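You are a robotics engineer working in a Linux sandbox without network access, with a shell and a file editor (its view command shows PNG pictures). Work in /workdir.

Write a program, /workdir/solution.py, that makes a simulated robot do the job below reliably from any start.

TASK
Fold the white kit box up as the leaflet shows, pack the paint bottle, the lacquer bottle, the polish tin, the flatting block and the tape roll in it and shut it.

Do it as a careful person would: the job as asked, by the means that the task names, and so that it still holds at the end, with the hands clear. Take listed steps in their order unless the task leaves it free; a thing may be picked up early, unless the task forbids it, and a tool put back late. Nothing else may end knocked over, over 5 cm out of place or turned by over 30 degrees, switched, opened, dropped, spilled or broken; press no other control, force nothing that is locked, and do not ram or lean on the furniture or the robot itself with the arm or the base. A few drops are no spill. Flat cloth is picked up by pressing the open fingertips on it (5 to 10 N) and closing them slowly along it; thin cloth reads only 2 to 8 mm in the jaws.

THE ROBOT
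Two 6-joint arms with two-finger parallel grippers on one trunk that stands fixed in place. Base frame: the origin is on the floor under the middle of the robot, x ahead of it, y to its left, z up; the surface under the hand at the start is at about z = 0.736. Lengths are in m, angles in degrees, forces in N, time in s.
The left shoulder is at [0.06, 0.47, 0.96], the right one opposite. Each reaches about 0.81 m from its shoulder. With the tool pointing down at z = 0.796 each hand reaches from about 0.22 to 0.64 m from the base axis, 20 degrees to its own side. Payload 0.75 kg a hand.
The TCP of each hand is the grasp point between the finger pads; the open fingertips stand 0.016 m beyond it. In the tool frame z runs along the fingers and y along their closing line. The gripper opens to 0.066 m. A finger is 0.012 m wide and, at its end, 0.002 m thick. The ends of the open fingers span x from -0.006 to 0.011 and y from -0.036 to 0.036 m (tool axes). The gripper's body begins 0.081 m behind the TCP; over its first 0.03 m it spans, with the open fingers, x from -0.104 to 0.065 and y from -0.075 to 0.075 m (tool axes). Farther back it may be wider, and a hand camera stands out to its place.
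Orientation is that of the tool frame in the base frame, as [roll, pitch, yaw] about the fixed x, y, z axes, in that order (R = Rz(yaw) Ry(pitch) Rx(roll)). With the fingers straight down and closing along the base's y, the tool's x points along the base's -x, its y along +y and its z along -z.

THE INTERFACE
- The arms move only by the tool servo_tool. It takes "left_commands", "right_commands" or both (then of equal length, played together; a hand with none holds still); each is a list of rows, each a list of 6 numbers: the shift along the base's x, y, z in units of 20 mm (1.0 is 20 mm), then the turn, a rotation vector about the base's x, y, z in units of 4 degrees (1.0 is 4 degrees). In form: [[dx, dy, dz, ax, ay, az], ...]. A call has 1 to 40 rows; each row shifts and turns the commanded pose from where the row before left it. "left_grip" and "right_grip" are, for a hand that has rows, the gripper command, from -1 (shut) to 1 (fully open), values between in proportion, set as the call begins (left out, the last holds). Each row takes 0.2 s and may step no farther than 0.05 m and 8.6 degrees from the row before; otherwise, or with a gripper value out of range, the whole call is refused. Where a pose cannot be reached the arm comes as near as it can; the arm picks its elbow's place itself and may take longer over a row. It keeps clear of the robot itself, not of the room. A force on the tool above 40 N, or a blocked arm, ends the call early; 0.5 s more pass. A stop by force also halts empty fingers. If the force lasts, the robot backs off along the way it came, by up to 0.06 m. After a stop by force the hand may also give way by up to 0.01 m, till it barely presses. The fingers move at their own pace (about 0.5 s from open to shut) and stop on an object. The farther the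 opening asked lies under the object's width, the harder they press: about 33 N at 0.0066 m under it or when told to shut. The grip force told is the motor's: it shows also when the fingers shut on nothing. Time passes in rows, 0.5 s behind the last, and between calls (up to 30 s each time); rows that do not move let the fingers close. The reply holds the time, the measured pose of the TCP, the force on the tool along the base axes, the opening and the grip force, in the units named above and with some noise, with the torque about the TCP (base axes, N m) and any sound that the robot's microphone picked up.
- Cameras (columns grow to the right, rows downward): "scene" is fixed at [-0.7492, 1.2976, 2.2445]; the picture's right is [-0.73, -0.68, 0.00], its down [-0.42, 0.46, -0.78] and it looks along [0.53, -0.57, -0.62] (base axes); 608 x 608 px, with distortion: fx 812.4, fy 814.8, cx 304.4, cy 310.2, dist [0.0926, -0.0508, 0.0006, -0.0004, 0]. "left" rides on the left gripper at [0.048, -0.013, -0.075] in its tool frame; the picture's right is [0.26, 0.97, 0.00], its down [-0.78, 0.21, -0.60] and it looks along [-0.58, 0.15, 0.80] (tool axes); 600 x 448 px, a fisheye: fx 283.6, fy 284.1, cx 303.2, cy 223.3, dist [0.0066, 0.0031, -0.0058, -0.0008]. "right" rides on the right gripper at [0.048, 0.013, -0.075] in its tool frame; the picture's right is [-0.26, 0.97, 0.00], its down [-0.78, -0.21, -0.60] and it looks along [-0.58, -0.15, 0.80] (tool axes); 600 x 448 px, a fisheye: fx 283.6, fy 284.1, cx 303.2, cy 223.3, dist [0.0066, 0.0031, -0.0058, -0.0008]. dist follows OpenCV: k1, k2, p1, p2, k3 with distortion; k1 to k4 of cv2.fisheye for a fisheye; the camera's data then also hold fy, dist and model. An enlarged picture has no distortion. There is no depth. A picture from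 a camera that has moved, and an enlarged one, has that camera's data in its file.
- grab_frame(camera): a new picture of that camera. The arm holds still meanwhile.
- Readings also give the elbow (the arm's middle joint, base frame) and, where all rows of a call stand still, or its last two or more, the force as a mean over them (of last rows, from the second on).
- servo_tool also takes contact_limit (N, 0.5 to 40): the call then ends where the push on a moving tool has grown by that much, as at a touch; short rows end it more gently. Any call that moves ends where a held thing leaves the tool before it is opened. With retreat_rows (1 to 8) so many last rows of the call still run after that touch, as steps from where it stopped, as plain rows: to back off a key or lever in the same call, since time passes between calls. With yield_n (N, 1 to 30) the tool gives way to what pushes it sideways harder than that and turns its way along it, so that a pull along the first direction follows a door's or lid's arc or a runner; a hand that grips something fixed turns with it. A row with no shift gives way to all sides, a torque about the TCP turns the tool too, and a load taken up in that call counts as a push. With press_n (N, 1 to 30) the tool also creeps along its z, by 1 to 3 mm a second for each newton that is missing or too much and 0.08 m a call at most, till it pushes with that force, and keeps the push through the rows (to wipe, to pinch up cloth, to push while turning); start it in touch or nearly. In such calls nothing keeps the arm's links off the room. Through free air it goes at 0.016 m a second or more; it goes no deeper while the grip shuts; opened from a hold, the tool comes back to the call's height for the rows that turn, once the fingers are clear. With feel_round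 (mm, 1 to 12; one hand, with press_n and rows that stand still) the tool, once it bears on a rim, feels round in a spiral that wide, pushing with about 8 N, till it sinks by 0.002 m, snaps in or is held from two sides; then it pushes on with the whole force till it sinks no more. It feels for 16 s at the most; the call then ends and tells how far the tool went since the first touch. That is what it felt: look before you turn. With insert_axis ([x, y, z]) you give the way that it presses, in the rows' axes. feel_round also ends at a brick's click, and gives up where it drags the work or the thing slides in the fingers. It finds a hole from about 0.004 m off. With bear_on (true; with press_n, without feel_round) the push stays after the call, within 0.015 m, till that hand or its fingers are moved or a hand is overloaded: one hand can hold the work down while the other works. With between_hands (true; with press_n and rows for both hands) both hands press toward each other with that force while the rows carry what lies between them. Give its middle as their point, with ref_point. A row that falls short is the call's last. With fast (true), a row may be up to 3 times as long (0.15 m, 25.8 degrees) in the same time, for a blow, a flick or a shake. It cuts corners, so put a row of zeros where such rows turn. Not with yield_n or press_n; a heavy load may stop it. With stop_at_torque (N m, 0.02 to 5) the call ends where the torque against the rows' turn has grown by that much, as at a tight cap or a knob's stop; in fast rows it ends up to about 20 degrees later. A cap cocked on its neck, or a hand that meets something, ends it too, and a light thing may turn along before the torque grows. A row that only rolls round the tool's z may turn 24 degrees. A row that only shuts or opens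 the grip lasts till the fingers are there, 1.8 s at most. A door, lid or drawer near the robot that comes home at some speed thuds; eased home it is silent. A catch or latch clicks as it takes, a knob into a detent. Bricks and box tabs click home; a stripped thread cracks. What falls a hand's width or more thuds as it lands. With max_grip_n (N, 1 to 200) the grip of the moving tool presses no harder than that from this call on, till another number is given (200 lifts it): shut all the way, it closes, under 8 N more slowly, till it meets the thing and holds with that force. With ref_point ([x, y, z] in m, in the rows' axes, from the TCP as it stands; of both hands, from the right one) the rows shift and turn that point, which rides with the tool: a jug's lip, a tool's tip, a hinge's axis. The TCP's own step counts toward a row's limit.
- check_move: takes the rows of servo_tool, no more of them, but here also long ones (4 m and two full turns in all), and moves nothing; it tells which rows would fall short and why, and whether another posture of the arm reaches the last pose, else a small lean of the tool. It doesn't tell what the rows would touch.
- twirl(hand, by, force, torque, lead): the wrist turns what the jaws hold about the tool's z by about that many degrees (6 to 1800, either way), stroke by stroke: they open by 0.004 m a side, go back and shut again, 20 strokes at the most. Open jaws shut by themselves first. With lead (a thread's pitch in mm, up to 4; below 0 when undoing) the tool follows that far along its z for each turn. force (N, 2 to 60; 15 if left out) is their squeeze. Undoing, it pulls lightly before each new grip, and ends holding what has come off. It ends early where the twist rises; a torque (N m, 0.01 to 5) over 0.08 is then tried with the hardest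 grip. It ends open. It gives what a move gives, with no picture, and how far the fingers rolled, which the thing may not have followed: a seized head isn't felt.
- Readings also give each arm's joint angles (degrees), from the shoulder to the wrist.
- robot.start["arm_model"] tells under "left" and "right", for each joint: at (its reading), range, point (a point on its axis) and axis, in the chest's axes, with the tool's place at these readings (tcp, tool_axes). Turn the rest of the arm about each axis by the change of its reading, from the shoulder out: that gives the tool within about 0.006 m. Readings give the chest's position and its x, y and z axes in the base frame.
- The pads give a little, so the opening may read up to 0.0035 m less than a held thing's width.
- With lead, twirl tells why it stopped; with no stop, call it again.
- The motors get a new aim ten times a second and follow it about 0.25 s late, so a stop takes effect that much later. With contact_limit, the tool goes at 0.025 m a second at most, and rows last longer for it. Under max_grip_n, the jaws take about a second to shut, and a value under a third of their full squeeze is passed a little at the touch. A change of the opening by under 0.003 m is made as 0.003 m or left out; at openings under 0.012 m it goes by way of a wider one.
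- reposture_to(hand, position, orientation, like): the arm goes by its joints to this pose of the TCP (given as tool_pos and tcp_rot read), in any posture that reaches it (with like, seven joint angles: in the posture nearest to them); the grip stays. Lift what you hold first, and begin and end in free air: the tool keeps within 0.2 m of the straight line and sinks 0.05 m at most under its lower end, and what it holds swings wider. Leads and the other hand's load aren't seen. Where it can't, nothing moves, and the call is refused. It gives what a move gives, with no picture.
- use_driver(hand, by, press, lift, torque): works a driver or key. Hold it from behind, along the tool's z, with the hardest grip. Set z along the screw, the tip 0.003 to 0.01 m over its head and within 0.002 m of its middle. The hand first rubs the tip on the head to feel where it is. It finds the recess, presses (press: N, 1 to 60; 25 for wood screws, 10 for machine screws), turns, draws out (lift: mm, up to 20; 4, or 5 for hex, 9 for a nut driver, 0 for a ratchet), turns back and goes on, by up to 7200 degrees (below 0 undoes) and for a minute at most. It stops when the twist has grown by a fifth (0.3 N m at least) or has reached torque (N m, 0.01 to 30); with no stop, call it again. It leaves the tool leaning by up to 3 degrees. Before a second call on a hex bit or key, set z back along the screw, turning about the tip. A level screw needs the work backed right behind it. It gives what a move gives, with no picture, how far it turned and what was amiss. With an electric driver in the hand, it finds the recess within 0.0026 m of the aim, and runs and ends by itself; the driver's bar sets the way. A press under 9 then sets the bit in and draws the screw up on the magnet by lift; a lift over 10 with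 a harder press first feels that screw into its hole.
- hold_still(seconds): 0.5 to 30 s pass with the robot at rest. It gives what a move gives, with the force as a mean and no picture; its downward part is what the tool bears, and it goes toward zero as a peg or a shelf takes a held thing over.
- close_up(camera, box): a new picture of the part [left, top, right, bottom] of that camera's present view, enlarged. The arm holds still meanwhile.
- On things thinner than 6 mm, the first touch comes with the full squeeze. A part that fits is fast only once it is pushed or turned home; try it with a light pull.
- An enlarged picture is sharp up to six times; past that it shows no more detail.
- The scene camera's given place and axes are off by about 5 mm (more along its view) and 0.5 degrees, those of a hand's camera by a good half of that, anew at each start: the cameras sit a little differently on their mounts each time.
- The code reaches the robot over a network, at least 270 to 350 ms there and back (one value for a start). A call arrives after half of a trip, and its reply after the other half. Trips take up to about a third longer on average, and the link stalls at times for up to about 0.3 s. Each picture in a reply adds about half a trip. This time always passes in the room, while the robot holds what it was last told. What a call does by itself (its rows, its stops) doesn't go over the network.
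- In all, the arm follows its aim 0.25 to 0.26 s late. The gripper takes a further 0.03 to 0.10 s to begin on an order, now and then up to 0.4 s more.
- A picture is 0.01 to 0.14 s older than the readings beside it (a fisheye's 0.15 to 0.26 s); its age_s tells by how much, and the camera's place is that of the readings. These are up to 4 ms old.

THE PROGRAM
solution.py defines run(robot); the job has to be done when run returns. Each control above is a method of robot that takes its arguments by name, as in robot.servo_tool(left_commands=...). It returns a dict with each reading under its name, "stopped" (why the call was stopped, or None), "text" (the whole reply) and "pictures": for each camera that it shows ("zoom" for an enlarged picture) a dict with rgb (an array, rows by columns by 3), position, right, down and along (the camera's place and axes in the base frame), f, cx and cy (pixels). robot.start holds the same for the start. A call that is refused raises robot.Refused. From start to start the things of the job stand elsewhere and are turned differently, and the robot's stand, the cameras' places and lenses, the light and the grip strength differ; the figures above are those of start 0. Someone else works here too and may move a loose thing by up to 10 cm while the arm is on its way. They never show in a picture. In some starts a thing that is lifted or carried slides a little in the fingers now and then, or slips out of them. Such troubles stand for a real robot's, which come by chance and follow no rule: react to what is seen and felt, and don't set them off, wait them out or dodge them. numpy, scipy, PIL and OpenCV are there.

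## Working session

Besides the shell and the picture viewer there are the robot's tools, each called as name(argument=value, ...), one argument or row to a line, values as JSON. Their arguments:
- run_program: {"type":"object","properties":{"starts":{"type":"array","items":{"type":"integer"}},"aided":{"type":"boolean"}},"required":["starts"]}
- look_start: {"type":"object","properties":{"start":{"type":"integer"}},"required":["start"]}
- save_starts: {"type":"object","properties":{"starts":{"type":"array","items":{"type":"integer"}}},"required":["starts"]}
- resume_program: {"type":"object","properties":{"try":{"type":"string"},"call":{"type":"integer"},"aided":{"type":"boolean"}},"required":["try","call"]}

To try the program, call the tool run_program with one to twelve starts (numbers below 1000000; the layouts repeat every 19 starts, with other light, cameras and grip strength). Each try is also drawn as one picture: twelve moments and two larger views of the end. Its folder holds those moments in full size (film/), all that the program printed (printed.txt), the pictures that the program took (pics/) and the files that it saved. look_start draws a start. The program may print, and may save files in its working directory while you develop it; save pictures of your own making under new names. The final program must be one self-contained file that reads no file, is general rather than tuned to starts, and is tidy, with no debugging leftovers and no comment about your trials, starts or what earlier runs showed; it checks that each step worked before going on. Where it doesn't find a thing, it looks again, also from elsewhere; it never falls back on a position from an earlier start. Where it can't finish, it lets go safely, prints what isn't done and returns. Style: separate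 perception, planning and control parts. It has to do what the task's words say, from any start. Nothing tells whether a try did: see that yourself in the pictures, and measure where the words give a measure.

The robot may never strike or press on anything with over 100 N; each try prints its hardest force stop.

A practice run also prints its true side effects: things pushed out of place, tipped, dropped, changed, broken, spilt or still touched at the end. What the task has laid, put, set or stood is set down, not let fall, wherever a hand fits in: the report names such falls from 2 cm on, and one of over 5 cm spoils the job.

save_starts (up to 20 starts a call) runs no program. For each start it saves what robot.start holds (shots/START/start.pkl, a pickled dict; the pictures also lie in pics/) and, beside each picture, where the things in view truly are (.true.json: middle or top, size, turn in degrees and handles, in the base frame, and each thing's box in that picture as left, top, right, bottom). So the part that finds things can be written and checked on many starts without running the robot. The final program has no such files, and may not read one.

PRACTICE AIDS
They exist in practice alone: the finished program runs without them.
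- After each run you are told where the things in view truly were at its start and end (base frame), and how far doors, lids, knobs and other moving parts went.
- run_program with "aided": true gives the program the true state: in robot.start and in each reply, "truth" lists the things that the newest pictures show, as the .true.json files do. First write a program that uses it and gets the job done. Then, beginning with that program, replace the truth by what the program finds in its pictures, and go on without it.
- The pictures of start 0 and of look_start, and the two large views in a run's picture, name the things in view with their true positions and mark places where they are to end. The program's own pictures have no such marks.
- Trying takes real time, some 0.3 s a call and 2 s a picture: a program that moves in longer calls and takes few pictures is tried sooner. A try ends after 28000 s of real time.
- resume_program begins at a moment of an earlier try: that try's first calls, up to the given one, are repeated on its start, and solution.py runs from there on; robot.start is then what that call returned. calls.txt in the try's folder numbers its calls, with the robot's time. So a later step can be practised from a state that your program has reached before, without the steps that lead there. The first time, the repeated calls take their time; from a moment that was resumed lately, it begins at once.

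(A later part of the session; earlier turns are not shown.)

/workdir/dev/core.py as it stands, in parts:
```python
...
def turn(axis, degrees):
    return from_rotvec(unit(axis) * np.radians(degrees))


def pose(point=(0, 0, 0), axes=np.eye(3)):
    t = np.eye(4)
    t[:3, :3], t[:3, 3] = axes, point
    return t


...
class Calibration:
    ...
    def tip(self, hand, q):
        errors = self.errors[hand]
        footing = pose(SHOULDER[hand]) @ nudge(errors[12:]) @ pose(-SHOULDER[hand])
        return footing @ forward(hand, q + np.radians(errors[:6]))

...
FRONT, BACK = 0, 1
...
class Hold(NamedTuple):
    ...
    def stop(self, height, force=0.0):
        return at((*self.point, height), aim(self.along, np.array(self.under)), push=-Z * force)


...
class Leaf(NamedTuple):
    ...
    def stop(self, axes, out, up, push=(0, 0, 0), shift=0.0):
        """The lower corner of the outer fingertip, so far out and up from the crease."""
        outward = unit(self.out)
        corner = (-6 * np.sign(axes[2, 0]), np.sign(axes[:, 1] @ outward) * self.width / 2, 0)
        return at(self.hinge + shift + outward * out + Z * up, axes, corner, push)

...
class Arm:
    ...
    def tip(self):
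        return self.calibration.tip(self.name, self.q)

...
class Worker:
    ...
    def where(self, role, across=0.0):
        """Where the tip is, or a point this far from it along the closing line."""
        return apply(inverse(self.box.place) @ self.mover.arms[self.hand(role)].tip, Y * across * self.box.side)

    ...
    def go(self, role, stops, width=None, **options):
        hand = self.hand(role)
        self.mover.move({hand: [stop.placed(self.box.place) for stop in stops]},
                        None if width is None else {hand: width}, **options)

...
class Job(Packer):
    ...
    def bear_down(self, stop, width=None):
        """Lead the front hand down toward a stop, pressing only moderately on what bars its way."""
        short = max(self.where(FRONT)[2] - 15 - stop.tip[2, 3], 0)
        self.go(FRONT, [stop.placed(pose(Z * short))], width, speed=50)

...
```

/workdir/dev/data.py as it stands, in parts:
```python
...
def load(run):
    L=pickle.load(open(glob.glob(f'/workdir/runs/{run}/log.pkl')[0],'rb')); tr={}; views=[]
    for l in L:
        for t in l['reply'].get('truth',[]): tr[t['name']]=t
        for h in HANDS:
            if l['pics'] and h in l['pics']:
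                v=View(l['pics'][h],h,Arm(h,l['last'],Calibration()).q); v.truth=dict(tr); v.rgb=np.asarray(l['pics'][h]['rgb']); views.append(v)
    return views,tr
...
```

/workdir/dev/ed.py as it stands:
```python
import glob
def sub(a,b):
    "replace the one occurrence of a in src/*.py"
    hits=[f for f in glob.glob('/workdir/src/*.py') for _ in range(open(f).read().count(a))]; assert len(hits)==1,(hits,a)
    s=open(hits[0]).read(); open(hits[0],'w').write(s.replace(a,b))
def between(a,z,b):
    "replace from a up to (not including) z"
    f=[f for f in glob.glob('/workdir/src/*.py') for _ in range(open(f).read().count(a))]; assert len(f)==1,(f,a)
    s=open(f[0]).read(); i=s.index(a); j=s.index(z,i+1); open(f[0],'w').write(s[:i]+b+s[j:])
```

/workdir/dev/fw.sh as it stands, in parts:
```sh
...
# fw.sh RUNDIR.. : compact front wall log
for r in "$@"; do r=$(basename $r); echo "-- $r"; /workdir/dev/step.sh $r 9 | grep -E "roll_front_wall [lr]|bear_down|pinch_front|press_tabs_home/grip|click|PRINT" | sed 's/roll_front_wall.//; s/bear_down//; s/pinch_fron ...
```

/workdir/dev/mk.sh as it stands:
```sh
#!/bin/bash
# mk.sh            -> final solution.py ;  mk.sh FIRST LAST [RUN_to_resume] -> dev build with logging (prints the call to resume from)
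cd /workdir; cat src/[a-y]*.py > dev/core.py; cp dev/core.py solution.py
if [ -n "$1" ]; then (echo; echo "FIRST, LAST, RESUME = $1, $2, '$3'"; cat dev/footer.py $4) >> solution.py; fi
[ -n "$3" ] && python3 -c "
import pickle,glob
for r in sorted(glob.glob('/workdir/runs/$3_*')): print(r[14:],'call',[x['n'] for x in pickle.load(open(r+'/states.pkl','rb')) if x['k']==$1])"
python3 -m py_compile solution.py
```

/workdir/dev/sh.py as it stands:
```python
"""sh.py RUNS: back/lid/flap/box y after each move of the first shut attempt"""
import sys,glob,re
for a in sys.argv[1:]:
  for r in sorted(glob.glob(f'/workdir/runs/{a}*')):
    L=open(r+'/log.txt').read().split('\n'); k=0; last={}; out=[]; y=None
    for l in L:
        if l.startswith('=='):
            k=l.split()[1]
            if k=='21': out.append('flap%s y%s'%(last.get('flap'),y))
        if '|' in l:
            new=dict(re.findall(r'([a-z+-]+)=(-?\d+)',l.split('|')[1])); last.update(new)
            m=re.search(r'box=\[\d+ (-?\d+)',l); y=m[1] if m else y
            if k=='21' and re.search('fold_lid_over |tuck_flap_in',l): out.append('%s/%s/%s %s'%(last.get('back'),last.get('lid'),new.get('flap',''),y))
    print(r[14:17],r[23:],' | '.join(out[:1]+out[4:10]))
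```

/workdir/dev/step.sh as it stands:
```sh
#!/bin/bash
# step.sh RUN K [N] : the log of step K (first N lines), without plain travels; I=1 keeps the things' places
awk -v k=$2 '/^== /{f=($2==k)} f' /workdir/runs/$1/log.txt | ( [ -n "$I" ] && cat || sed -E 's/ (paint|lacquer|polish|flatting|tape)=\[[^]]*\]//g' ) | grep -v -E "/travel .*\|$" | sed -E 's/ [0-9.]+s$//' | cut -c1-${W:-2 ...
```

```bash
cd /workdir && python3 dev/sum.py 106; python3 dev/sh.py 106
```

```text
106_start100 t= 1156 pries {'11': 2, '12': 2, '13': 2, '3': 2, '4': 2, '9': 2} | s+=82 s-=83 fe+=90 fe-=89 be+=89 be-=89 | w+=95 w-=96 flap=53 back=21 | back=87 lid=93 flap=87 | pinch 7 press 5
106_start101 t= 1118 pries {'11': 2, '12': 2, '13': 2, '3': 2, '4': 2, '9': 2} | s+=81 s-=83 fe+=90 fe-=89 be+=90 be-=89 | w+=97 w-=95 flap=50 back=21 | back=87 lid=93 flap=87 | pinch 1 press 7
106_start102 t= 1167 pries {'11': 2, '12': 2, '13': 2, '3': 2, '4': 2, '9': 2} | s+=81 s-=83 fe+=90 fe-=89 be+=90 be-=88 | w+=95 w-=96 flap=49 back=20 | back=87 lid=92 flap=88 | pinch 1 press 7
  [20] ITEM paint bottle 464 BAD
106_start103 t= 1207 pries {'11': 2, '12': 2, '13': 2, '3': 2, '4': 2, '9': 2} | s+=82 s-=83 fe+=90 fe-=90 be+=89 be-=88 | w+=97 w-=96 flap=52 back=20 | back=88 lid=92 flap=87 | pinch 5 press 5
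  [16] ITEM lacquer bottle 397 BAD
  [16] ITEM lacquer bottle 399 BAD
  [16] ITEM lacquer bottle 400 BAD
  [20] ITEM paint bottle 486 BAD
106_start104 t= 1173 pries {'11': 2, '12': 2, '13': 2, '3': 2, '4': 2, '9': 2} | s+=81 s-=83 fe+=90 fe-=91 be+=89 be-=90 | w+=96 w-=96 flap=53 back=21 | back=87 lid=93 flap=87 | pinch 1 press 11
106_start105 t= 1269 pries {'11': 4, '12': 2, '13': 2, '3': 2, '4': 2, '9': 2} | s+=82 s-=83 fe+=91 fe-=89 be+=89 be-=88 | w+=96 w-=95 flap=52 back=20 | back=88 lid=92 flap=87 | pinch 7 press 5
  [16] ITEM lacquer bottle 409 BAD
  [16] ITEM lacquer bottle 411 BAD
  [16] ITEM lacquer bottle 412 BAD
106_start75 t= 1226 pries {'11': 2, '12': 2, '13': 2, '3': 4, '4': 2, '9': 2} | s+=82 s-=82 fe+=90 fe-=90 be+=89 be-=86 | w+=99 w-=96 flap=50 back=21 | back=89 lid=93 flap=87 | pinch 1 press 7
  [1] make room: stopped in row 7 (right hand): the held thing left the tool; the commanded pose is now the measured one
  [2] lay the blank out: stopped in row 2 (left hand): the force on the tool passed its limit at 49 N (the readings are from after
106_start80 t= 754 pries {'3': 2, '4': 2, '9': 2} | s+=82 s-=82 fe+=89 fe-=90 be+=89 be-=88 | w+=? w-=? flap=? back=? | back=? lid=? flap=? | pinch 44 press 0
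  [9] # 225 ["right hand out of reach, approached as far as the arm can: row 1 (row 1: the arm can't take that pose 
  [9] lock the front wall: the inner wall doesn't fold down
  [9] # 263 ["right hand out of reach, approached as far as the arm can: row 1 (row 1: the arm can't take that pose 
  [9] lock the front wall: stopped in row 3 (right hand): the held thing left the tool; the commanded pose is now the measured one
  [9] # 286 ["right hand out of reach, approached as far as the arm can: row 1 (row 1: the arm can't take that pose 
  [9] lock the front wall: stopped in row 3 (right hand): the held thing left the tool; the commanded pose is now the measured one
  [9] # 312 ["right hand out of reach, approached as far as the arm can: row 1 (row 1: the arm can't take that pose 
  [9] lock the front wall: the inner wall doesn't fold down
  [9] FAILED 9 lock the front wall
106_start96 t= 1177 pries {'11': 2, '12': 2, '13': 4, '3': 2, '4': 2, '9': 2} | s+=81 s-=82 fe+=90 fe-=91 be+=89 be-=87 | w+=96 w-=96 flap=53 back=20 | back=87 lid=92 flap=87 | pinch 1 press 9
106_start97 t= 1264 pries {'11': 4, '12': 2, '13': 6, '3': 2, '4': 2, '9': 2} | s+=81 s-=83 fe+=90 fe-=90 be+=89 be-=89 | w+=94 w-=96 flap=52 back=21 | back=89 lid=91 flap=89 | pinch 1 press 7
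  [17] pack the paint bottle: the paint bottle lies askew
106_start98 t= 1317 pries {'11': 2, '12': 4, '13': 2, '3': 4, '4': 2, '9': 2} | s+=81 s-=82 fe+=90 fe-=90 be+=90 be-=88 | w+=97 w-=97 flap=52 back=20 | back=87 lid=92 flap=88 | pinch 1 press 9
  [0] ITEM lacquer bottle 1 BAD
  [1] ITEM paint bottle 64 BAD
  [1] ITEM paint bottle 66 BAD
  [1] ITEM paint bottle 67 BAD
106_start99 t= 1185 pries {'11': 4, '12': 2, '13': 2, '3': 4, '4': 2, '9': 2} | s+=81 s-=81 fe+=90 fe-=91 be+=89 be-=88 | w+=96 w-=95 flap=51 back=21 | back=87 lid=92 flap=88 | pinch 9 press 7
106 100 flap53 y-38 | 90/61/ -41 | 90/61/ -41 | 90/61/ -41 | 90/61/ -43 | 90/64/ -43 | 90/86/93 -43
106 101 flap50 y-42 | 89/54/ -45 | 89/54/ -45 | 89/54/ -45 | 89/54/ -47 | 89/65/ -47 | 89/86/94 -49
106 102 flap49 y40 | 90/52/ 44 | 90/52/ 46 | 90/52/ 46 | 90/52/ 46 | 90/64/ 48 | 90/85/94 59
106 103 flap52 y38 | 90/55/ 41 | 90/55/ 44 | 90/55/ 44 | 90/55/ 44 | 90/63/ 44 | 90/86/93 46
106 104 flap53 y-40 | 90/53/ -43 | 90/53/ -46 | 90/53/ -46 | 90/53/ -46 | 90/63/ -46 | 90/84/95 -59
106 105 flap52 y-41 | 90/55/ -45 | 90/55/ -48 | 90/55/ -48 | 90/55/ -48 | 90/64/ -50 | 90/85/94 -50
106 75 flap50 y-37 | 90/54/ -40 | 90/54/ -40 | 90/54/ -40 | 90/54/ -40 | 90/64/ -42 | 90/86/93 -42
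106 80 
106 96 flap53 y-41 | 90/57/ -45 | 90/57/ -45 | 90/57/ -45 | 90/57/ -45 | 90/65/ -47 | 90/86/94 -47
106 97 flap52 y-44 | 89/55/ -47 | 89/55/ -52 | 89/55/ -52 | 89/55/ -52 | 89/64/ -52 | 89/85/94 -56
106 98 flap52 y-38 | 90/58/ -41 | 90/58/ -43 | 90/58/ -43 | 90/58/ -43 | 90/65/ -43 | 90/86/93 -45
106 99 flap51 y-37 | 90/58/ -40 | 90/58/ -42 | 90/58/ -42 | 90/58/ -42 | 90/65/ -42 | 90/85/94 -56
```

```bash
cd /workdir; dev/step.sh 106_start80 9 300 | sed -n '/roll_front_wall r/,$p' | sed 's/roll_front_wall.//; s/pinch_front_wall.//' | cut -c1-150 | head -75; python3 - <<'E'
import pickle
L=pickle.load(open('/workdir/runs/106_start80/log.pkl','rb'))
for n in (225,263): print(L[n]['kw'], L[n]['reply']['text'][:700])
E
```

```text
208 r[58 -131 77] e[0 -3 -2] F[-1 -3 -8] w0 | front=39 rim=38 inner=11
209 bear_down r[58 -136 74] e[0 -1 0] F[4 0 4] w66 | front=58 rim=35
210 bear_down r[60 -100 75] e[2 -3 0] F[-6 -5 4] w66 | front=82 rim=32 inner=8
211 bear_down r[60 -78 62] e[2 -1 2] F[-11 -9 6] w66 | front=91 rim=43 inner=12 fe+=96
212 bear_down r[60 -69 52] e[2 2 4] F[-9 -5 10] w48 | rim=57 inner=17 fe+=99
213 bear_down r[60 -70 43] e[2 3 6] F[-10 -5 11] w38 | rim=62 inner=35 s+=85 s-=85
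# 214 ['stopped in row 3 (right hand): the held thing left the tool; the commanded pose is now the measured one']
216 bear_down r[58 -74 25] e[0 0 -3] F[5 4 1] w32 | front=89 rim=97 inner=39 s+=90 fe+=91 s-=90
# 217 ['stopped in row 3 (right hand): the held thing left the tool; the commanded pose is now the measured one']
219 bear_down r[58 -75 24] e[0 2 4] F[5 5 5] w25 | inner=53
220 bear_down r[58 -77 24] e[0 5 7] F[-12 -9 7] w20 | inner=62
221 grip r[58 -77 24] e[0 5 7] F[-11 -8 7] w19 |
222 grip r[58 -76 24] e[0 6 7] F[-2 -1 1] w26 | rim=95 inner=57
223 bear_down r[57 -78 17] e[-1 4 0] F[0 6 12] w27 | inner=63
224 grip r[56 -77 17] e[-2 5 0] F[-2 4 13] w21 | inner=66
# 225 ["right hand out of reach, approached as far as the arm can: row 1 (row 1: the arm can't take that pose from this posture; short b
226 grip r[55 -76 17] e[-3 6 0] F[0 0 0] w28 | rim=94 inner=61
227 grip r[56 -77 17] e[-2 5 0] F[0 0 1] w21 | inner=67
228 grip r[55 -76 17] e[-3 6 0] F[0 0 1] w30 | inner=61
229 grip r[55 -77 17] e[-3 5 0] F[-2 -2 0] w20 | inner=69
230 grip r[55 -76 17] e[-3 6 0] F[0 0 1] w33 | rim=91 inner=63
231 grip r[55 -77 17] e[-3 5 0] F[-2 -2 1] w20 | rim=89 inner=74
232 grip r[55 -76 17] e[-3 6 0] F[-6 -4 1] w32 | inner=65
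233 grip r[55 -77 17] e[-3 5 0] F[-2 -1 1] w20 | inner=72
234 grip r[55 -76 17] e[-3 6 0] F[-1 -1 1] w34 | inner=65
235 grip r[55 -77 17] e[-3 5 0] F[-7 -5 1] w19 | rim=87 inner=76
236 grip r[56 -75 17] e[-2 7 0] F[4 4 1] w34 | inner=66
237 grip r[56 -76 17] e[-2 6 0] F[5 4 3] w19 | inner=75
238 grip r[56 -76 17] e[-2 6 0] F[0 0 1] w36 | inner=66
239 grip r[56 -76 17] e[-2 6 0] F[-2 -2 3] w19 | inner=77
240 grip r[56 -76 17] e[-2 6 0] F[0 0 1] w36 | rim=85 inner=68
241 grip r[55 -76 17] e[-3 6 0] F[-2 -2 2] w18 | inner=80
242 grip r[55 -76 17] e[-3 6 0] F[0 0 1] w36 | rim=83 inner=70
PRINT lock the front wall: the inner wall doesn't fold down
243 withdraw l[-3 66 4] e[-3 2 1] F[-4 5 2] w0 |
244 withdraw r[60 -78 75] e[5 -1 -2] F[0 1 -7] w36 | front=51 rim=57 inner=45 s+=86 fe+=88 s-=86
245 withdraw l[0 85 71] e[6 -6 13] F[10 -10 -7] w0 | fe-=88
LOOK [249, 250] ok fit [84] [410.4 -51.4 2.9] d[-1.6 -4.4 -0.1] front=50(51) inner=48(45) rim=50(57)
252 pin l[-1 64 4] e[-1 0 1] F[9 -8 25] w0 |
LOOK [253] ok fit [74] [411.5 -51.5 2.8] d[-0.5 -3.5 -0.2]
255 bear_down r[57 -116 53] e[-1 -2 -1] F[-11 -7 3] w66 |
256 bear_down r[58 -89 43] e[0 -2 0] F[-12 -7 5] w66 | front=62 rim=62 inner=47
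257 bear_down r[58 -76 39] e[0 -5 -3] F[-13 -9 5] w48 | front=71 inner=51 s+=89 fe+=101 s-=89
258 bear_down r[59 -76 38] e[1 -3 3] F[-11 -10 12] w39 | front=78 rim=55 inner=64 s+=91 fe+=98 s-=92 box=[413 -47 3 0]
259 bear_down r[59 -74 38] e[1 0 11] F[-16 -13 21] w36 | front=82 rim=40 inner=80 s+=87 fe+=91
260 bear_down r[59 -73 39] e[1 4 16] F[-18 -13 24] w33 | front=85 rim=27 inner=95 s+=86
261 bear_down r[59 -72 40] e[1 10 15] F[-10 -5 19] w32 | front=88 rim=16 inner=108
262 grip r[59 -72 39] e[1 10 14] F[-10 -4 20] w29 | rim=19
# 263 ["right hand out of reach, approached as far as the arm can: row 1 (row 1: the arm can't take that pose from this posture; short b
264 grip r[59 -73 38] e[1 9 14] F[-6 -6 1] w28 | rim=32 inner=98
# 265 ['stopped in row 3 (right hand): the held thing left the tool; the commanded pose is now the measured one']
265 bear_down r[53 -86 1] e[0 0 0] F[2 2 2] w25 | rim=70 inner=104 s+=88 s-=89
PRINT lock the front wall: stopped in row 3 (right hand): the held thing left the tool; the commanded pose is now the measured one
266 withdraw l[-2 65 4] e[-2 1 1] F[4 -7 11] w0 |
267 withdraw r[59 -83 72] e[7 3 11] F[-1 0 -7] w25 | front=51 rim=45 inner=62 s+=86 fe+=88 s-=86
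268 withdraw l[1 84 70] e[7 -7 14] F[8 -10 -6] w0 |
LOOK [272, 273] ok fit [85] [410.9 -51.1 2.8] d[-2.1 -4.1 -0.2] front=57(51) inner=52(62) rim=52(45)
275 pin l[-2 64 4] e[-2 0 1] F[11 -14 23] w0 |
LOOK [276] ok fit [78] [411.5 -51.6 2.8] d[-1.5 -3.6 -0.2]
278 bear_down r[58 -116 54] e[0 -2 0] F[-11 -6 4] w66 |
279 bear_down r[58 -89 42] e[0 -2 -1] F[-11 -7 5] w66 | front=58 rim=49 inner=65
280 bear_down r[59 -78 40] e[1 -6 -3] F[-10 -9 5] w48 | front=68 inner=68 s+=89 fe+=99 s-=89
281 bear_down r[59 -76 38] e[1 -3 3] F[-13 -12 12] w38 | front=76 rim=41 inner=80 s+=92 s-=92
282 bear_down r[60 -74 38] e[2 0 10] F[-15 -13 20] w36 | front=81 rim=26 inner=97 s-=90
283 bear_down r[60 -73 39] e[2 4 16] F[-17 -14 24] w34 | front=84 rim=16 inner=108 s-=88
284 bear_down r[60 -72 39] e[2 10 15] F[-7 -3 20] w32 | front=87 rim=10 inner=115 s-=86
285 grip r[60 -73 38] e[2 9 14] F[-6 -2 20] w29 | front=88 rim=14
# 286 ["right hand out of reach, approached as far as the arm can: row 1 (row 1: the arm can't take that pose from this posture; short b
287 grip r[60 -73 38] e[2 9 14] F[-6 -6 0] w28 | rim=30 inner=102
# 288 ['stopped in row 3 (right hand): the held thing left the tool; the commanded pose is now the measured one']
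288 bear_down r[52 -88 1] e[0 0 0] F[-8 -7 0] w25 | rim=70 inner=108 s+=88 fe+=90 s-=88
PRINT lock the front wall: stopped in row 3 (right hand): the held thing left the tool; the commanded pose is now the measured one
289 withdraw l[-2 66 4] e[-2 2 1] F[2 -2 14] w0 |
290 withdraw r[59 -83 75] e[8 6 13] F[-1 -1 -7] w26 | front=51 rim=40 inner=68 s+=86 s-=86
291 withdraw l[-1 85 70] e[6 -6 13] F[9 -10 -8] w0 |
{'right_commands': [[0.0, 0.0, 0.0, 0.0, 0.0, 0.0], [0.0, 0.0, 0.0, 0.0, 0.0, 0.0]], 'max_grip_n': 200.0, 'right_grip': -0.1515151515151515} time: 540.5
left_tool_pos: [0.3953, 0.0184, 0.7524]
left_tcp_rot: [174.6, 28.8, 89.5]
left_ft_force: [-0.1, 0.1, 17.0]
left_mean force: [0.39, -1.58, 17.05]
left_moment: [-0.14, -0.26, 0.15]
left_width: 0.0
left_grip_force: 16.5
left_joint angles: [48.3, 45.3, 0.0, 87.0, 34.6, 26.3, -69.4]
left_elbow: [0.23, 0.28, 1.129]
right_tool_pos: [0.4715, -0.1205, 0.7711]
right_tcp_rot: [179.0, 0.8, -177.5]
right_ft_force: [0.6, 0.5, 0.8]
right_mean force: [-0.11, -0.21, 0.97]
right_moment: [-0.14, 0.13, 0.0]
right_width: 0.0281
right_grip_force: 0.6
right_joint angles: [40.2, 50.1, 0.0, 66.9, 0.3, 61.9, 37.6]
right_elbow: [0.2652, -0.2967, 1.107]
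right hand out of reach, approached as far as the arm 
{'right_commands': [[0.0, 0.0, 0.0, 0.0, 0.0, 0.0], [0.0, 0.0, 0.0, 0.0, 0.0, 0.0]], 'max_grip_n': 200.0, 'right_grip': -0.21212121212121215} time: 614.6
left_tool_pos: [0.3986, 0.0191, 0.7524]
left_tcp_rot: [174.8, 29.1, 91.2]
left_ft_force: [6.3, -5.1, 26.4]
left_mean force: [6.19, -5.2, 26.68]
left_moment: [0.02, 0.04, 0.02]
left_width: 0.0
left_grip_force: 16.9
left_joint angles: [48.1, 45.3, 0.0, 87.1, 34.8, 25.7, -68.2]
left_elbow: [0.2309, 0.28, 1.129]
right_tool_pos: [0.4776, -0.1156, 0.793]
right_tcp_rot: [178.0, 1.8, -177.1]
right_ft_force: [-5.8, -4.8, 2.5]
right_mean force: [-5.68, -5.5, 1.44]
right_moment: [0.16, -0.19, 0.0]
right_width: 0.0289
right_grip_force: 9.3
right_joint angles: [40.1, 48.5, 0.0, 65.4, 0.6, 63.5, 36.9]
right_elbow: [0.2619, -0.3, 1.1139]
right hand out of reach, approached as far as the arm can
```

```bash
cd /workdir && python3 - <<'E'
import pickle,re
L=pickle.load(open('/workdir/runs/106_start80/log.pkl','rb'))
for n in (225,263,286,312): print(L[n]['reply']['text'].split('right hand out')[1][:330].replace('\n',' / '))
E
PYTHONPATH=dev python3 - <<'E'
from ed import sub
sub('''            if arm.width < 10 and self.where(FRONT)[2] < 28:
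                return
''','''            if self.where(FRONT)[2] < 28:
                if arm.width > 10:  # the tabs stand on the floor; a tilt lifts them off it
                    self.go(FRONT, [tilted(stop, 12), stop], 0, speed=30, rest=2)
                if arm.width < 10:
                    return
''')
sub('''                self.bear_down(stop)
''','''                self.bear_down(stop, width)
''')
sub('def bear_down(self, stop, width=None):','def bear_down(self, stop, width):')
sub('''def on_rim(y, height''','''def tilted(stop, angle):
    return stop._replace(tip=pose(stop.tip[:3, 3], turn(X, angle) @ stop.tip[:3, :3]))


def on_rim(y, height''')
E
dev/mk.sh 9 9 106
```

```text
 of reach, approached as far as the arm can: row 1 (row 1: the arm can't take that pose from this posture; short by 0.0 m and 3.0 degrees) / right joints allow a turn about the tool's z of: [130.0, -210.0] / chest position: [-0.0002, -0.0, 0.96] / chest axes: [[1.0, 0.0, 0.0002], [0.0, 1.0, 0.0], [-0.0002, 0.0, 1.0]]
 of reach, approached as far as the arm can: row 1 (row 1: the arm can't take that pose from this posture; short by 0.0 m and 4.0 degrees) / right joints allow a turn about the tool's z of: [130.0, -210.0] / chest position: [-0.0005, 0.0001, 0.9598] / chest axes: [[1.0, 0.0, 0.0005], [0.0, 1.0, 0.0], [-0.0005, 0.0, 1.0]]
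 of reach, approached as far as the arm can: row 1 (row 1: the arm can't take that pose from this posture; short by 0.0 m and 4.0 degrees) / right joints allow a turn about the tool's z of: [130.0, -210.0] / chest position: [-0.0003, 0.0001, 0.96] / chest axes: [[1.0, 0.0, 0.0005], [0.0, 1.0, 0.0], [-0.0005, 0.0, 1.0]]
 of reach, approached as far as the arm can: row 1 (row 1: the arm can't take that pose from this posture; short by 0.0 m and 3.0 degrees) / right joints allow a turn about the tool's z of: [140.0, -210.0] / chest position: [-0.0004, 0.0, 0.96] / chest axes: [[1.0, 0.0, 0.0006], [0.0, 1.0, 0.0], [-0.0006, 0.0, 1.0]]
106_start100 call [192]
106_start101 call [166]
106_start102 call [179]
106_start103 call [175]
106_start104 call [202]
106_start105 call [166]
106_start75 call [213]
106_start80 call [179]
106_start96 call [175]
106_start97 call [184]
106_start98 call [255]
106_start99 call [204]
```

```bash
cd /workdir; ls -d runs/10[6-9]* | tail -4; grep -n "FIRST, LAST, RESUME =" solution.py; sed -n '/def bear_down/,/def raise_back_wall/p' src/e_job.py; grep -n "def tilted" -A3 src/c1_fold.py
```

```text
runs/106_start96
runs/106_start97
runs/106_start98
runs/106_start99
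1991:FIRST, LAST, RESUME = 9, 9, '106'
    def bear_down(self, stop, width):
        """Lead the front hand down toward a stop, pressing only moderately on what bars its way."""
        short = max(self.where(FRONT)[2] - 15 - stop.tip[2, 3], 0)
        self.go(FRONT, [stop.placed(pose(Z * short))], width, speed=50)

    def pinch_front_wall(self, stop):
        """Pinch the double wall flat; each time the fingers ease, they slide farther down it."""
        hand = self.hand(FRONT)
        arm = self.mover.arms[hand]
        for width in (26, 28, 30, 32, 32, 34, 34, 36, 36, 36):
            check(self.mover.grip(hand, 0) > 5, "the inner wall isn't in the fingers")
            if self.where(FRONT)[2] < 28:
                if arm.width > 10:  # the tabs stand on the floor; a tilt lifts them off it
                    self.go(FRONT, [tilted(stop, 12), stop], 0, speed=30, rest=2)
                if arm.width < 10:
                    return
            self.mover.grip(hand, width, rest=2)
            if self.where(FRONT)[2] > 20:
                if arm.force[2] < 6:  # on letting go, the robot has eased its arm
                    arm.restart()
                self.bear_down(stop, width)
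        raise Trouble("the inner wall doesn't fold down")

    def press_tabs_home(self):
        """Bear on the rim and work the pinch till both tabs have clicked; then press the rim level."""
        hand = self.hand(FRONT)
        for shift in (-0.5, -2.5, 1.5, -0.5):
            y = self.where(FRONT)[1] + shift
            self.travel({BACK: on_rim(y, 10)})
            self.mover.settle(self.hand(BACK))
            self.go(BACK, [on_rim(y, 0), on_rim(y, 0, 20)], speed=30)
            for width in (13, 13, 18, 18):
                self.mover.grip(hand, width)
                self.mover.grip(hand, 0)
                if self.where(BACK)[2] < WALL_HEIGHT - 7:
                    break
                if self.mover.clicks >= 2:
                    self.go(BACK, [on_rim(y, 0, 26)], speed=30)
                    for eased in (18, 0, 18):
                        self.mover.grip(hand, eased)
                    return

    def raise_back_wall(self):
249:def tilted(stop, angle):
250-    return stop._replace(tip=pose(stop.tip[:3, 3], turn(X, angle) @ stop.tip[:3, :3]))
251-
252-
```

```bash
cd /workdir && ls && cat dev/mk.sh && wc -l src/* && md5sum solution.py old/final_099.py
```

```text
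__pycache__
dev
exp
old
pics
runs
shots
solution.py
src
start0
#!/bin/bash
# mk.sh            -> final solution.py ;  mk.sh FIRST LAST [RUN_to_resume] -> dev build with logging (prints the call to resume from)
cd /workdir; cat src/[a-y]*.py > dev/core.py; cp dev/core.py solution.py
if [ -n "$1" ]; then (echo; echo "FIRST, LAST, RESUME = $1, $2, '$3'"; cat dev/footer.py $4) >> solution.py; fi
[ -n "$3" ] && python3 -c "
import pickle,glob
for r in sorted(glob.glob('/workdir/runs/$3_*')): print(r[14:],'call',[x['n'] for x in pickle.load(open(r+'/states.pkl','rb')) if x['k']==$1])"
python3 -m py_compile solution.py
  168 src/a_base.py
  138 src/b1_box.py
  204 src/b2_see.py
  143 src/b3_items.py
   69 src/b4_scene.py
  325 src/c1_fold.py
  210 src/c2_pack.py
  214 src/d_control.py
  518 src/e_job.py
 1989 total
cf26ee81d6f74374a4b142b09206d796  solution.py
1f71fb6a1996e6b2b772b05f448bc386  old/final_099.py
```

```bash
cd /workdir && grep -n "def " src/e_job* src/d_control* src/c1_fold* | head -150
```

```text
src/e_job.py:8:    def __init__(self, robot):
src/e_job.py:14:    def box(self):
src/e_job.py:18:    def folds(self):
src/e_job.py:21:    def hand(self, role):
src/e_job.py:24:    def where(self, role, across=0.0):
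src/e_job.py:28:    def expect(self, folds=None, by=(0, 0, 0)):
src/e_job.py:31:    def go(self, role, stops, width=None, **options):
src/e_job.py:36:    def travel(self, stops, width=None):
src/e_job.py:43:    def look(self, roles, *searches):
src/e_job.py:54:    def inspect(self, stops, *searches):
src/e_job.py:58:    def pin(self, hold, force=20.0):
src/e_job.py:64:    def slide(self, roles, spot):
src/e_job.py:76:    def is_at(self, spot, slack):
src/e_job.py:79:    def shift_tray(self, spot):
src/e_job.py:91:    def rest(self, hands):
src/e_job.py:96:    def withdraw(self):
src/e_job.py:112:    def attempt(self, title, step, tries=4):
src/e_job.py:127:    def survey(self, hands, shift=0):
src/e_job.py:134:    def find_all(self):
src/e_job.py:153:    def search(self, name):
src/e_job.py:157:    def hover_over(self, name, places):
src/e_job.py:167:    def approach(self, name, places):
src/e_job.py:179:    def stays_put(self, name, plan):
src/e_job.py:187:    def transfer(self, name, places):
src/e_job.py:201:    def drag(self, name, hand, way):
src/e_job.py:205:    def carry(self, name, hand, way):
src/e_job.py:221:    def put_aside(self, name, needed):
src/e_job.py:224:    def clear_ground(self):
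src/e_job.py:230:    def look_into_tray(self):
src/e_job.py:234:    def pack(self, name):
src/e_job.py:243:    def uncover(self, name):
src/e_job.py:251:    def check_packing(self):
src/e_job.py:265:    def spot(self):
src/e_job.py:269:    def packing_spot(self):
src/e_job.py:272:    def lay_out(self):
src/e_job.py:285:    def keep_in_place(self):
src/e_job.py:294:    def pry(self, name, crease):
src/e_job.py:311:    def reachable(self, role, way_for, lean_factors=(1, 1.5, 2, 2.5, 3)):
src/e_job.py:316:    def fold_leaf(self, name):
src/e_job.py:335:    def fold_ear(self, name):
src/e_job.py:356:    def roll_front_wall(self):
src/e_job.py:390:    def bear_down(self, stop, width):
src/e_job.py:395:    def pinch_front_wall(self, stop):
src/e_job.py:413:    def press_tabs_home(self):
src/e_job.py:432:    def raise_back_wall(self):
src/e_job.py:457:    def fold_lid_over(self):
src/e_job.py:470:    def tuck_flap_in(self):
src/e_job.py:479:    def lid_angle(self, lookouts):
src/e_job.py:483:    def shut(self):
src/e_job.py:498:    def steps(self):
src/e_job.py:511:def run(robot):
src/d_control.py:14:    def __init__(self, name, reply, calibration):
src/d_control.py:23:    def read(self, reply):
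src/d_control.py:33:    def tip(self):
src/d_control.py:36:    def solve(self, tip):
src/d_control.py:43:    def learn_drift(self):
src/d_control.py:52:    def restart(self):
src/d_control.py:56:    def rest_of(self, way):
src/d_control.py:59:    def command_for(self, tip, push):
src/d_control.py:88:def check(condition, complaint):
src/d_control.py:96:    def __init__(self, robot, calibration):
src/d_control.py:101:    def move(self, ways=None, widths=None, speed=120.0, rest=1, free=False, **options):
src/d_control.py:119:    def play(self, ways, widths, speed, rest, **options):
src/d_control.py:130:    def servo(self, **arguments):
src/d_control.py:142:    def leg(self, stops, speed):
src/d_control.py:154:    def rows_to(self, commands):
src/d_control.py:163:    def take(self, reply):
src/d_control.py:170:    def stopped(self, reason):
src/d_control.py:175:    def wait(self, seconds):
src/d_control.py:178:    def grip(self, hand, width, rest=4, force=200.0):
src/d_control.py:185:    def settle(self, hand):
src/d_control.py:191:    def travel(self, stops, height, width=None):
src/d_control.py:193:        def raised(tip):
src/d_control.py:206:    def view(self, hand):
src/d_control.py:212:def steps_for(gaps, length, degrees):
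src/c1_fold.py:6:def strain(hand, tip):
src/c1_fold.py:13:def way_strain(hand, tips):
src/c1_fold.py:23:    def placed(self, frame):
src/c1_fold.py:28:def at(point, axes, contact=(0, 0, 0), push=(0, 0, 0)):
src/c1_fold.py:33:def own_side(hand, origin):
src/c1_fold.py:38:def survey_stops(hand, shift):
src/c1_fold.py:44:def rest_stop(hand):
src/c1_fold.py:48:def clear_height(box):
src/c1_fold.py:53:def calibration_stops(hand, blank):
src/c1_fold.py:75:def hand_for(role, box):
src/c1_fold.py:79:def lookout(role, x=0.0):
src/c1_fold.py:85:def lid_lookout(x=0.0):
src/c1_fold.py:96:    def stop(self, height, force=0.0):
src/c1_fold.py:100:def drag_hold(role, blank, spot):
src/c1_fold.py:105:    def cost(hold):
src/c1_fold.py:113:def drag_force(hold, blank, spot):
src/c1_fold.py:135:    def stop(self, axes, out, up, push=(0, 0, 0), shift=0.0):
src/c1_fold.py:141:    def axes(self, lean, drop, twist=0.0):
src/c1_fold.py:146:    def pry(self, force, drop, lean_factor):
src/c1_fold.py:155:        def lifted(a):
src/c1_fold.py:164:    def bend(self, now, angle, lean_factor):
src/c1_fold.py:196:def ear_way(name, lean_factor):
src/c1_fold.py:201:    def stop(a, back=0.0, height=None):
src/c1_fold.py:221:def curled(angle):
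src/c1_fold.py:228:def leading_tip(y, z, width=0.0):
src/c1_fold.py:232:def front_wall_way():
src/c1_fold.py:237:def roll_over_stages(half_folded):
src/c1_fold.py:249:def tilted(stop, angle):
src/c1_fold.py:253:def on_rim(y, height, force=0.0):
src/c1_fold.py:258:def wall_grip():
src/c1_fold.py:262:def on_lid(panel, y, z, back, lid, flap=0.0):
src/c1_fold.py:268:def flap_grip(back, lid, flap, pull=0.0):
src/c1_fold.py:273:def pull_up_ways(flap):
src/c1_fold.py:285:def tray_stop(y, z):
src/c1_fold.py:290:def behind_lid(back, lid, lean, along, width, off=3.0):
src/c1_fold.py:295:def lid_ways(back, lid):
src/c1_fold.py:308:def tuck(lid, tilt, along):
src/c1_fold.py:318:def on_top(height):
src/c1_fold.py:322:def angles(name, low, high, step=2.5):
```

```bash
cd /workdir && sed -n 350,432p src/e_job.py && sed -n 218,260p src/c1_fold.py && tail -5 solution.py && grep -n "FIRST, LAST" solution.py
```

```text
            self.expect({name: 88})
            self.inspect(watch, search)
            if self.folds[name] > 72:
                return
        raise Trouble("it springs back too far")

    def roll_front_wall(self):
        """Stand the front wall up, roll the inner wall over the ears and press its tabs home."""
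        if self.folds["front"] > 10:
            self.inspect({FRONT: lookout(FRONT), BACK: lookout(BACK)}, FRONT_WALL_SHAPES)
            self.pin(LEAVES["inner"].hold)
            self.look([FRONT])
        else:
            self.pry("inner", "rim")
        half_folded = self.folds["front"] > 35
        stages = roll_over_stages(half_folded)
        if half_folded:
            self.travel({FRONT: leading_tip(-165, 72, FULL_OPEN)}, FULL_OPEN)
        else:
            way = front_wall_way()
            self.travel({FRONT: way[0]}, 0)
            self.go(FRONT, way[1:], speed=60)
        self.expect(LOCKED)
        self.mover.clicks = 0
        for stop, width in stages:
            self.bear_down(stop, width)
        for _ in range(3):
            with suppress(Overload):
                self.pinch_front_wall(stages[-1][0])
                self.press_tabs_home()
            clicked = self.mover.clicks >= 2
            if clicked:
                break
        self.travel({BACK: lookout(BACK)})
        self.mover.grip(self.hand(FRONT), FULL_OPEN)
        self.inspect({FRONT: lookout(FRONT), BACK: lookout(BACK)}, FRONT_WALL_SHAPES)
        doubled = self.folds["rim"] + self.folds["inner"] > 165
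        check(self.folds["front"] > 80 and (clicked or doubled), "the tabs aren't home")
        self.expect(LOCKED)

    def bear_down(self, stop, width):
        """Lead the front hand down toward a stop, pressing only moderately on what bars its way."""
        short = max(self.where(FRONT)[2] - 15 - stop.tip[2, 3], 0)
        self.go(FRONT, [stop.placed(pose(Z * short))], width, speed=50)

    def pinch_front_wall(self, stop):
        """Pinch the double wall flat; each time the fingers ease, they slide farther down it."""
        hand = self.hand(FRONT)
        arm = self.mover.arms[hand]
        for width in (26, 28, 30, 32, 32, 34, 34, 36, 36, 36):
            check(self.mover.grip(hand, 0) > 5, "the inner wall isn't in the fingers")
            if self.where(FRONT)[2] < 28:
                if arm.width > 10:  # the tabs stand on the floor; a tilt lifts them off it
                    self.go(FRONT, [tilted(stop, 12), stop], 0, speed=30, rest=2)
                if arm.width < 10:
                    return
            self.mover.grip(hand, width, rest=2)
            if self.where(FRONT)[2] > 20:
                if arm.force[2] < 6:  # on letting go, the robot has eased its arm
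                    arm.restart()
                self.bear_down(stop, width)
        raise Trouble("the inner wall doesn't fold down")

    def press_tabs_home(self):
        """Bear on the rim and work the pinch till both tabs have clicked; then press the rim level."""
        hand = self.hand(FRONT)
        for shift in (-0.5, -2.5, 1.5, -0.5):
            y = self.where(FRONT)[1] + shift
            self.travel({BACK: on_rim(y, 10)})
            self.mover.settle(self.hand(BACK))
            self.go(BACK, [on_rim(y, 0), on_rim(y, 0, 20)], speed=30)
            for width in (13, 13, 18, 18):
                self.mover.grip(hand, width)
                self.mover.grip(hand, 0)
                if self.where(BACK)[2] < WALL_HEIGHT - 7:
                    break
                if self.mover.clicks >= 2:
                    self.go(BACK, [on_rim(y, 0, 26)], speed=30)
                    for eased in (18, 0, 18):
                        self.mover.grip(hand, eased)
                    return

    def raise_back_wall(self):
                                   *grid(range(0, 70, 8), [10, 25, 50, 80], [0, 20, 50])]]


def curled(angle):
    """The leading fingertip on the inner wall, when the front wall and the rim are both bent by this angle."""
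    y, z = sum(length * np.array([cos(a), sin(a)])
               for length, a in ((51.2, angle), (6.8, 1.5 * angle), (37, 2 * angle), (2, 2 * angle - 90)))
    return leading_tip(-86.5 - y, z)


def leading_tip(y, z, width=0.0):
    return at((PINCH_X, y, z), aim((0, 0.56, -1), -X), (0, width / 2 + 1, 0))


def front_wall_way():
    """Stops that get the shut fingers under the pried inner wall and lift it."""
    return [leading_tip(-210, 20), leading_tip(-203, 3), leading_tip(-190, 5)] + [curled(a) for a in (15, 30, 45)]


def roll_over_stages(half_folded):
    """(stop, opening): one finger backs the front wall while the other wraps the inner wall round the ears."""
    leading = ((-85, 71), (-58, 60)) if half_folded else ((-106, 91), (-68, 92), (-47, 70))
    stages = [(leading_tip(y, z, FULL_OPEN), FULL_OPEN) for y, z in leading]
    for k, (outer, inner) in enumerate((((-92, 31), (-51, 54)), ((-90, 27), (-56, 42)), ((-89, 23), (-59, 32)),
                                        ((-89, 19), (-65, 22)), ((-92, 17), (-72, 17)))):
        outer, inner = np.array([PINCH_X, *outer]), np.array([PINCH_X, *inner])
        axes = aim(np.cross(inner - outer, X), -X)
        stages.append((at((outer + inner) / 2, axes, push=-1.5 * (k + 2) * Z), np.linalg.norm(inner - outer)))
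    return stages


def tilted(stop, angle):
    return stop._replace(tip=pose(stop.tip[:3, 3], turn(X, angle) @ stop.tip[:3, :3]))


def on_rim(y, height, force=0.0):
    """The end of the shut fingers across the front wall's rim."""
    return at((-58, y, WALL_HEIGHT + height), aim((0.25, -0.6, -1), Y), push=-Z * force)


def wall_grip():
    return at((0, -82, 28), aim((0.05, 0, -1), -X))

def _init(s, robot):
    _spy_init(s, robot)
    if RESUME and "left_tool_pos" not in robot.start:
        s.start = [x for x in pickle.load(open("/workdir/runs/%s/states.pkl" % RESUME, "rb")) if x["k"] == FIRST][-1]["reply"]; s.log.append(dict(call="x", kw={}, reply=s.start))
Spy.__init__ = _init
1991:FIRST, LAST, RESUME = 9, 9, '106'
```

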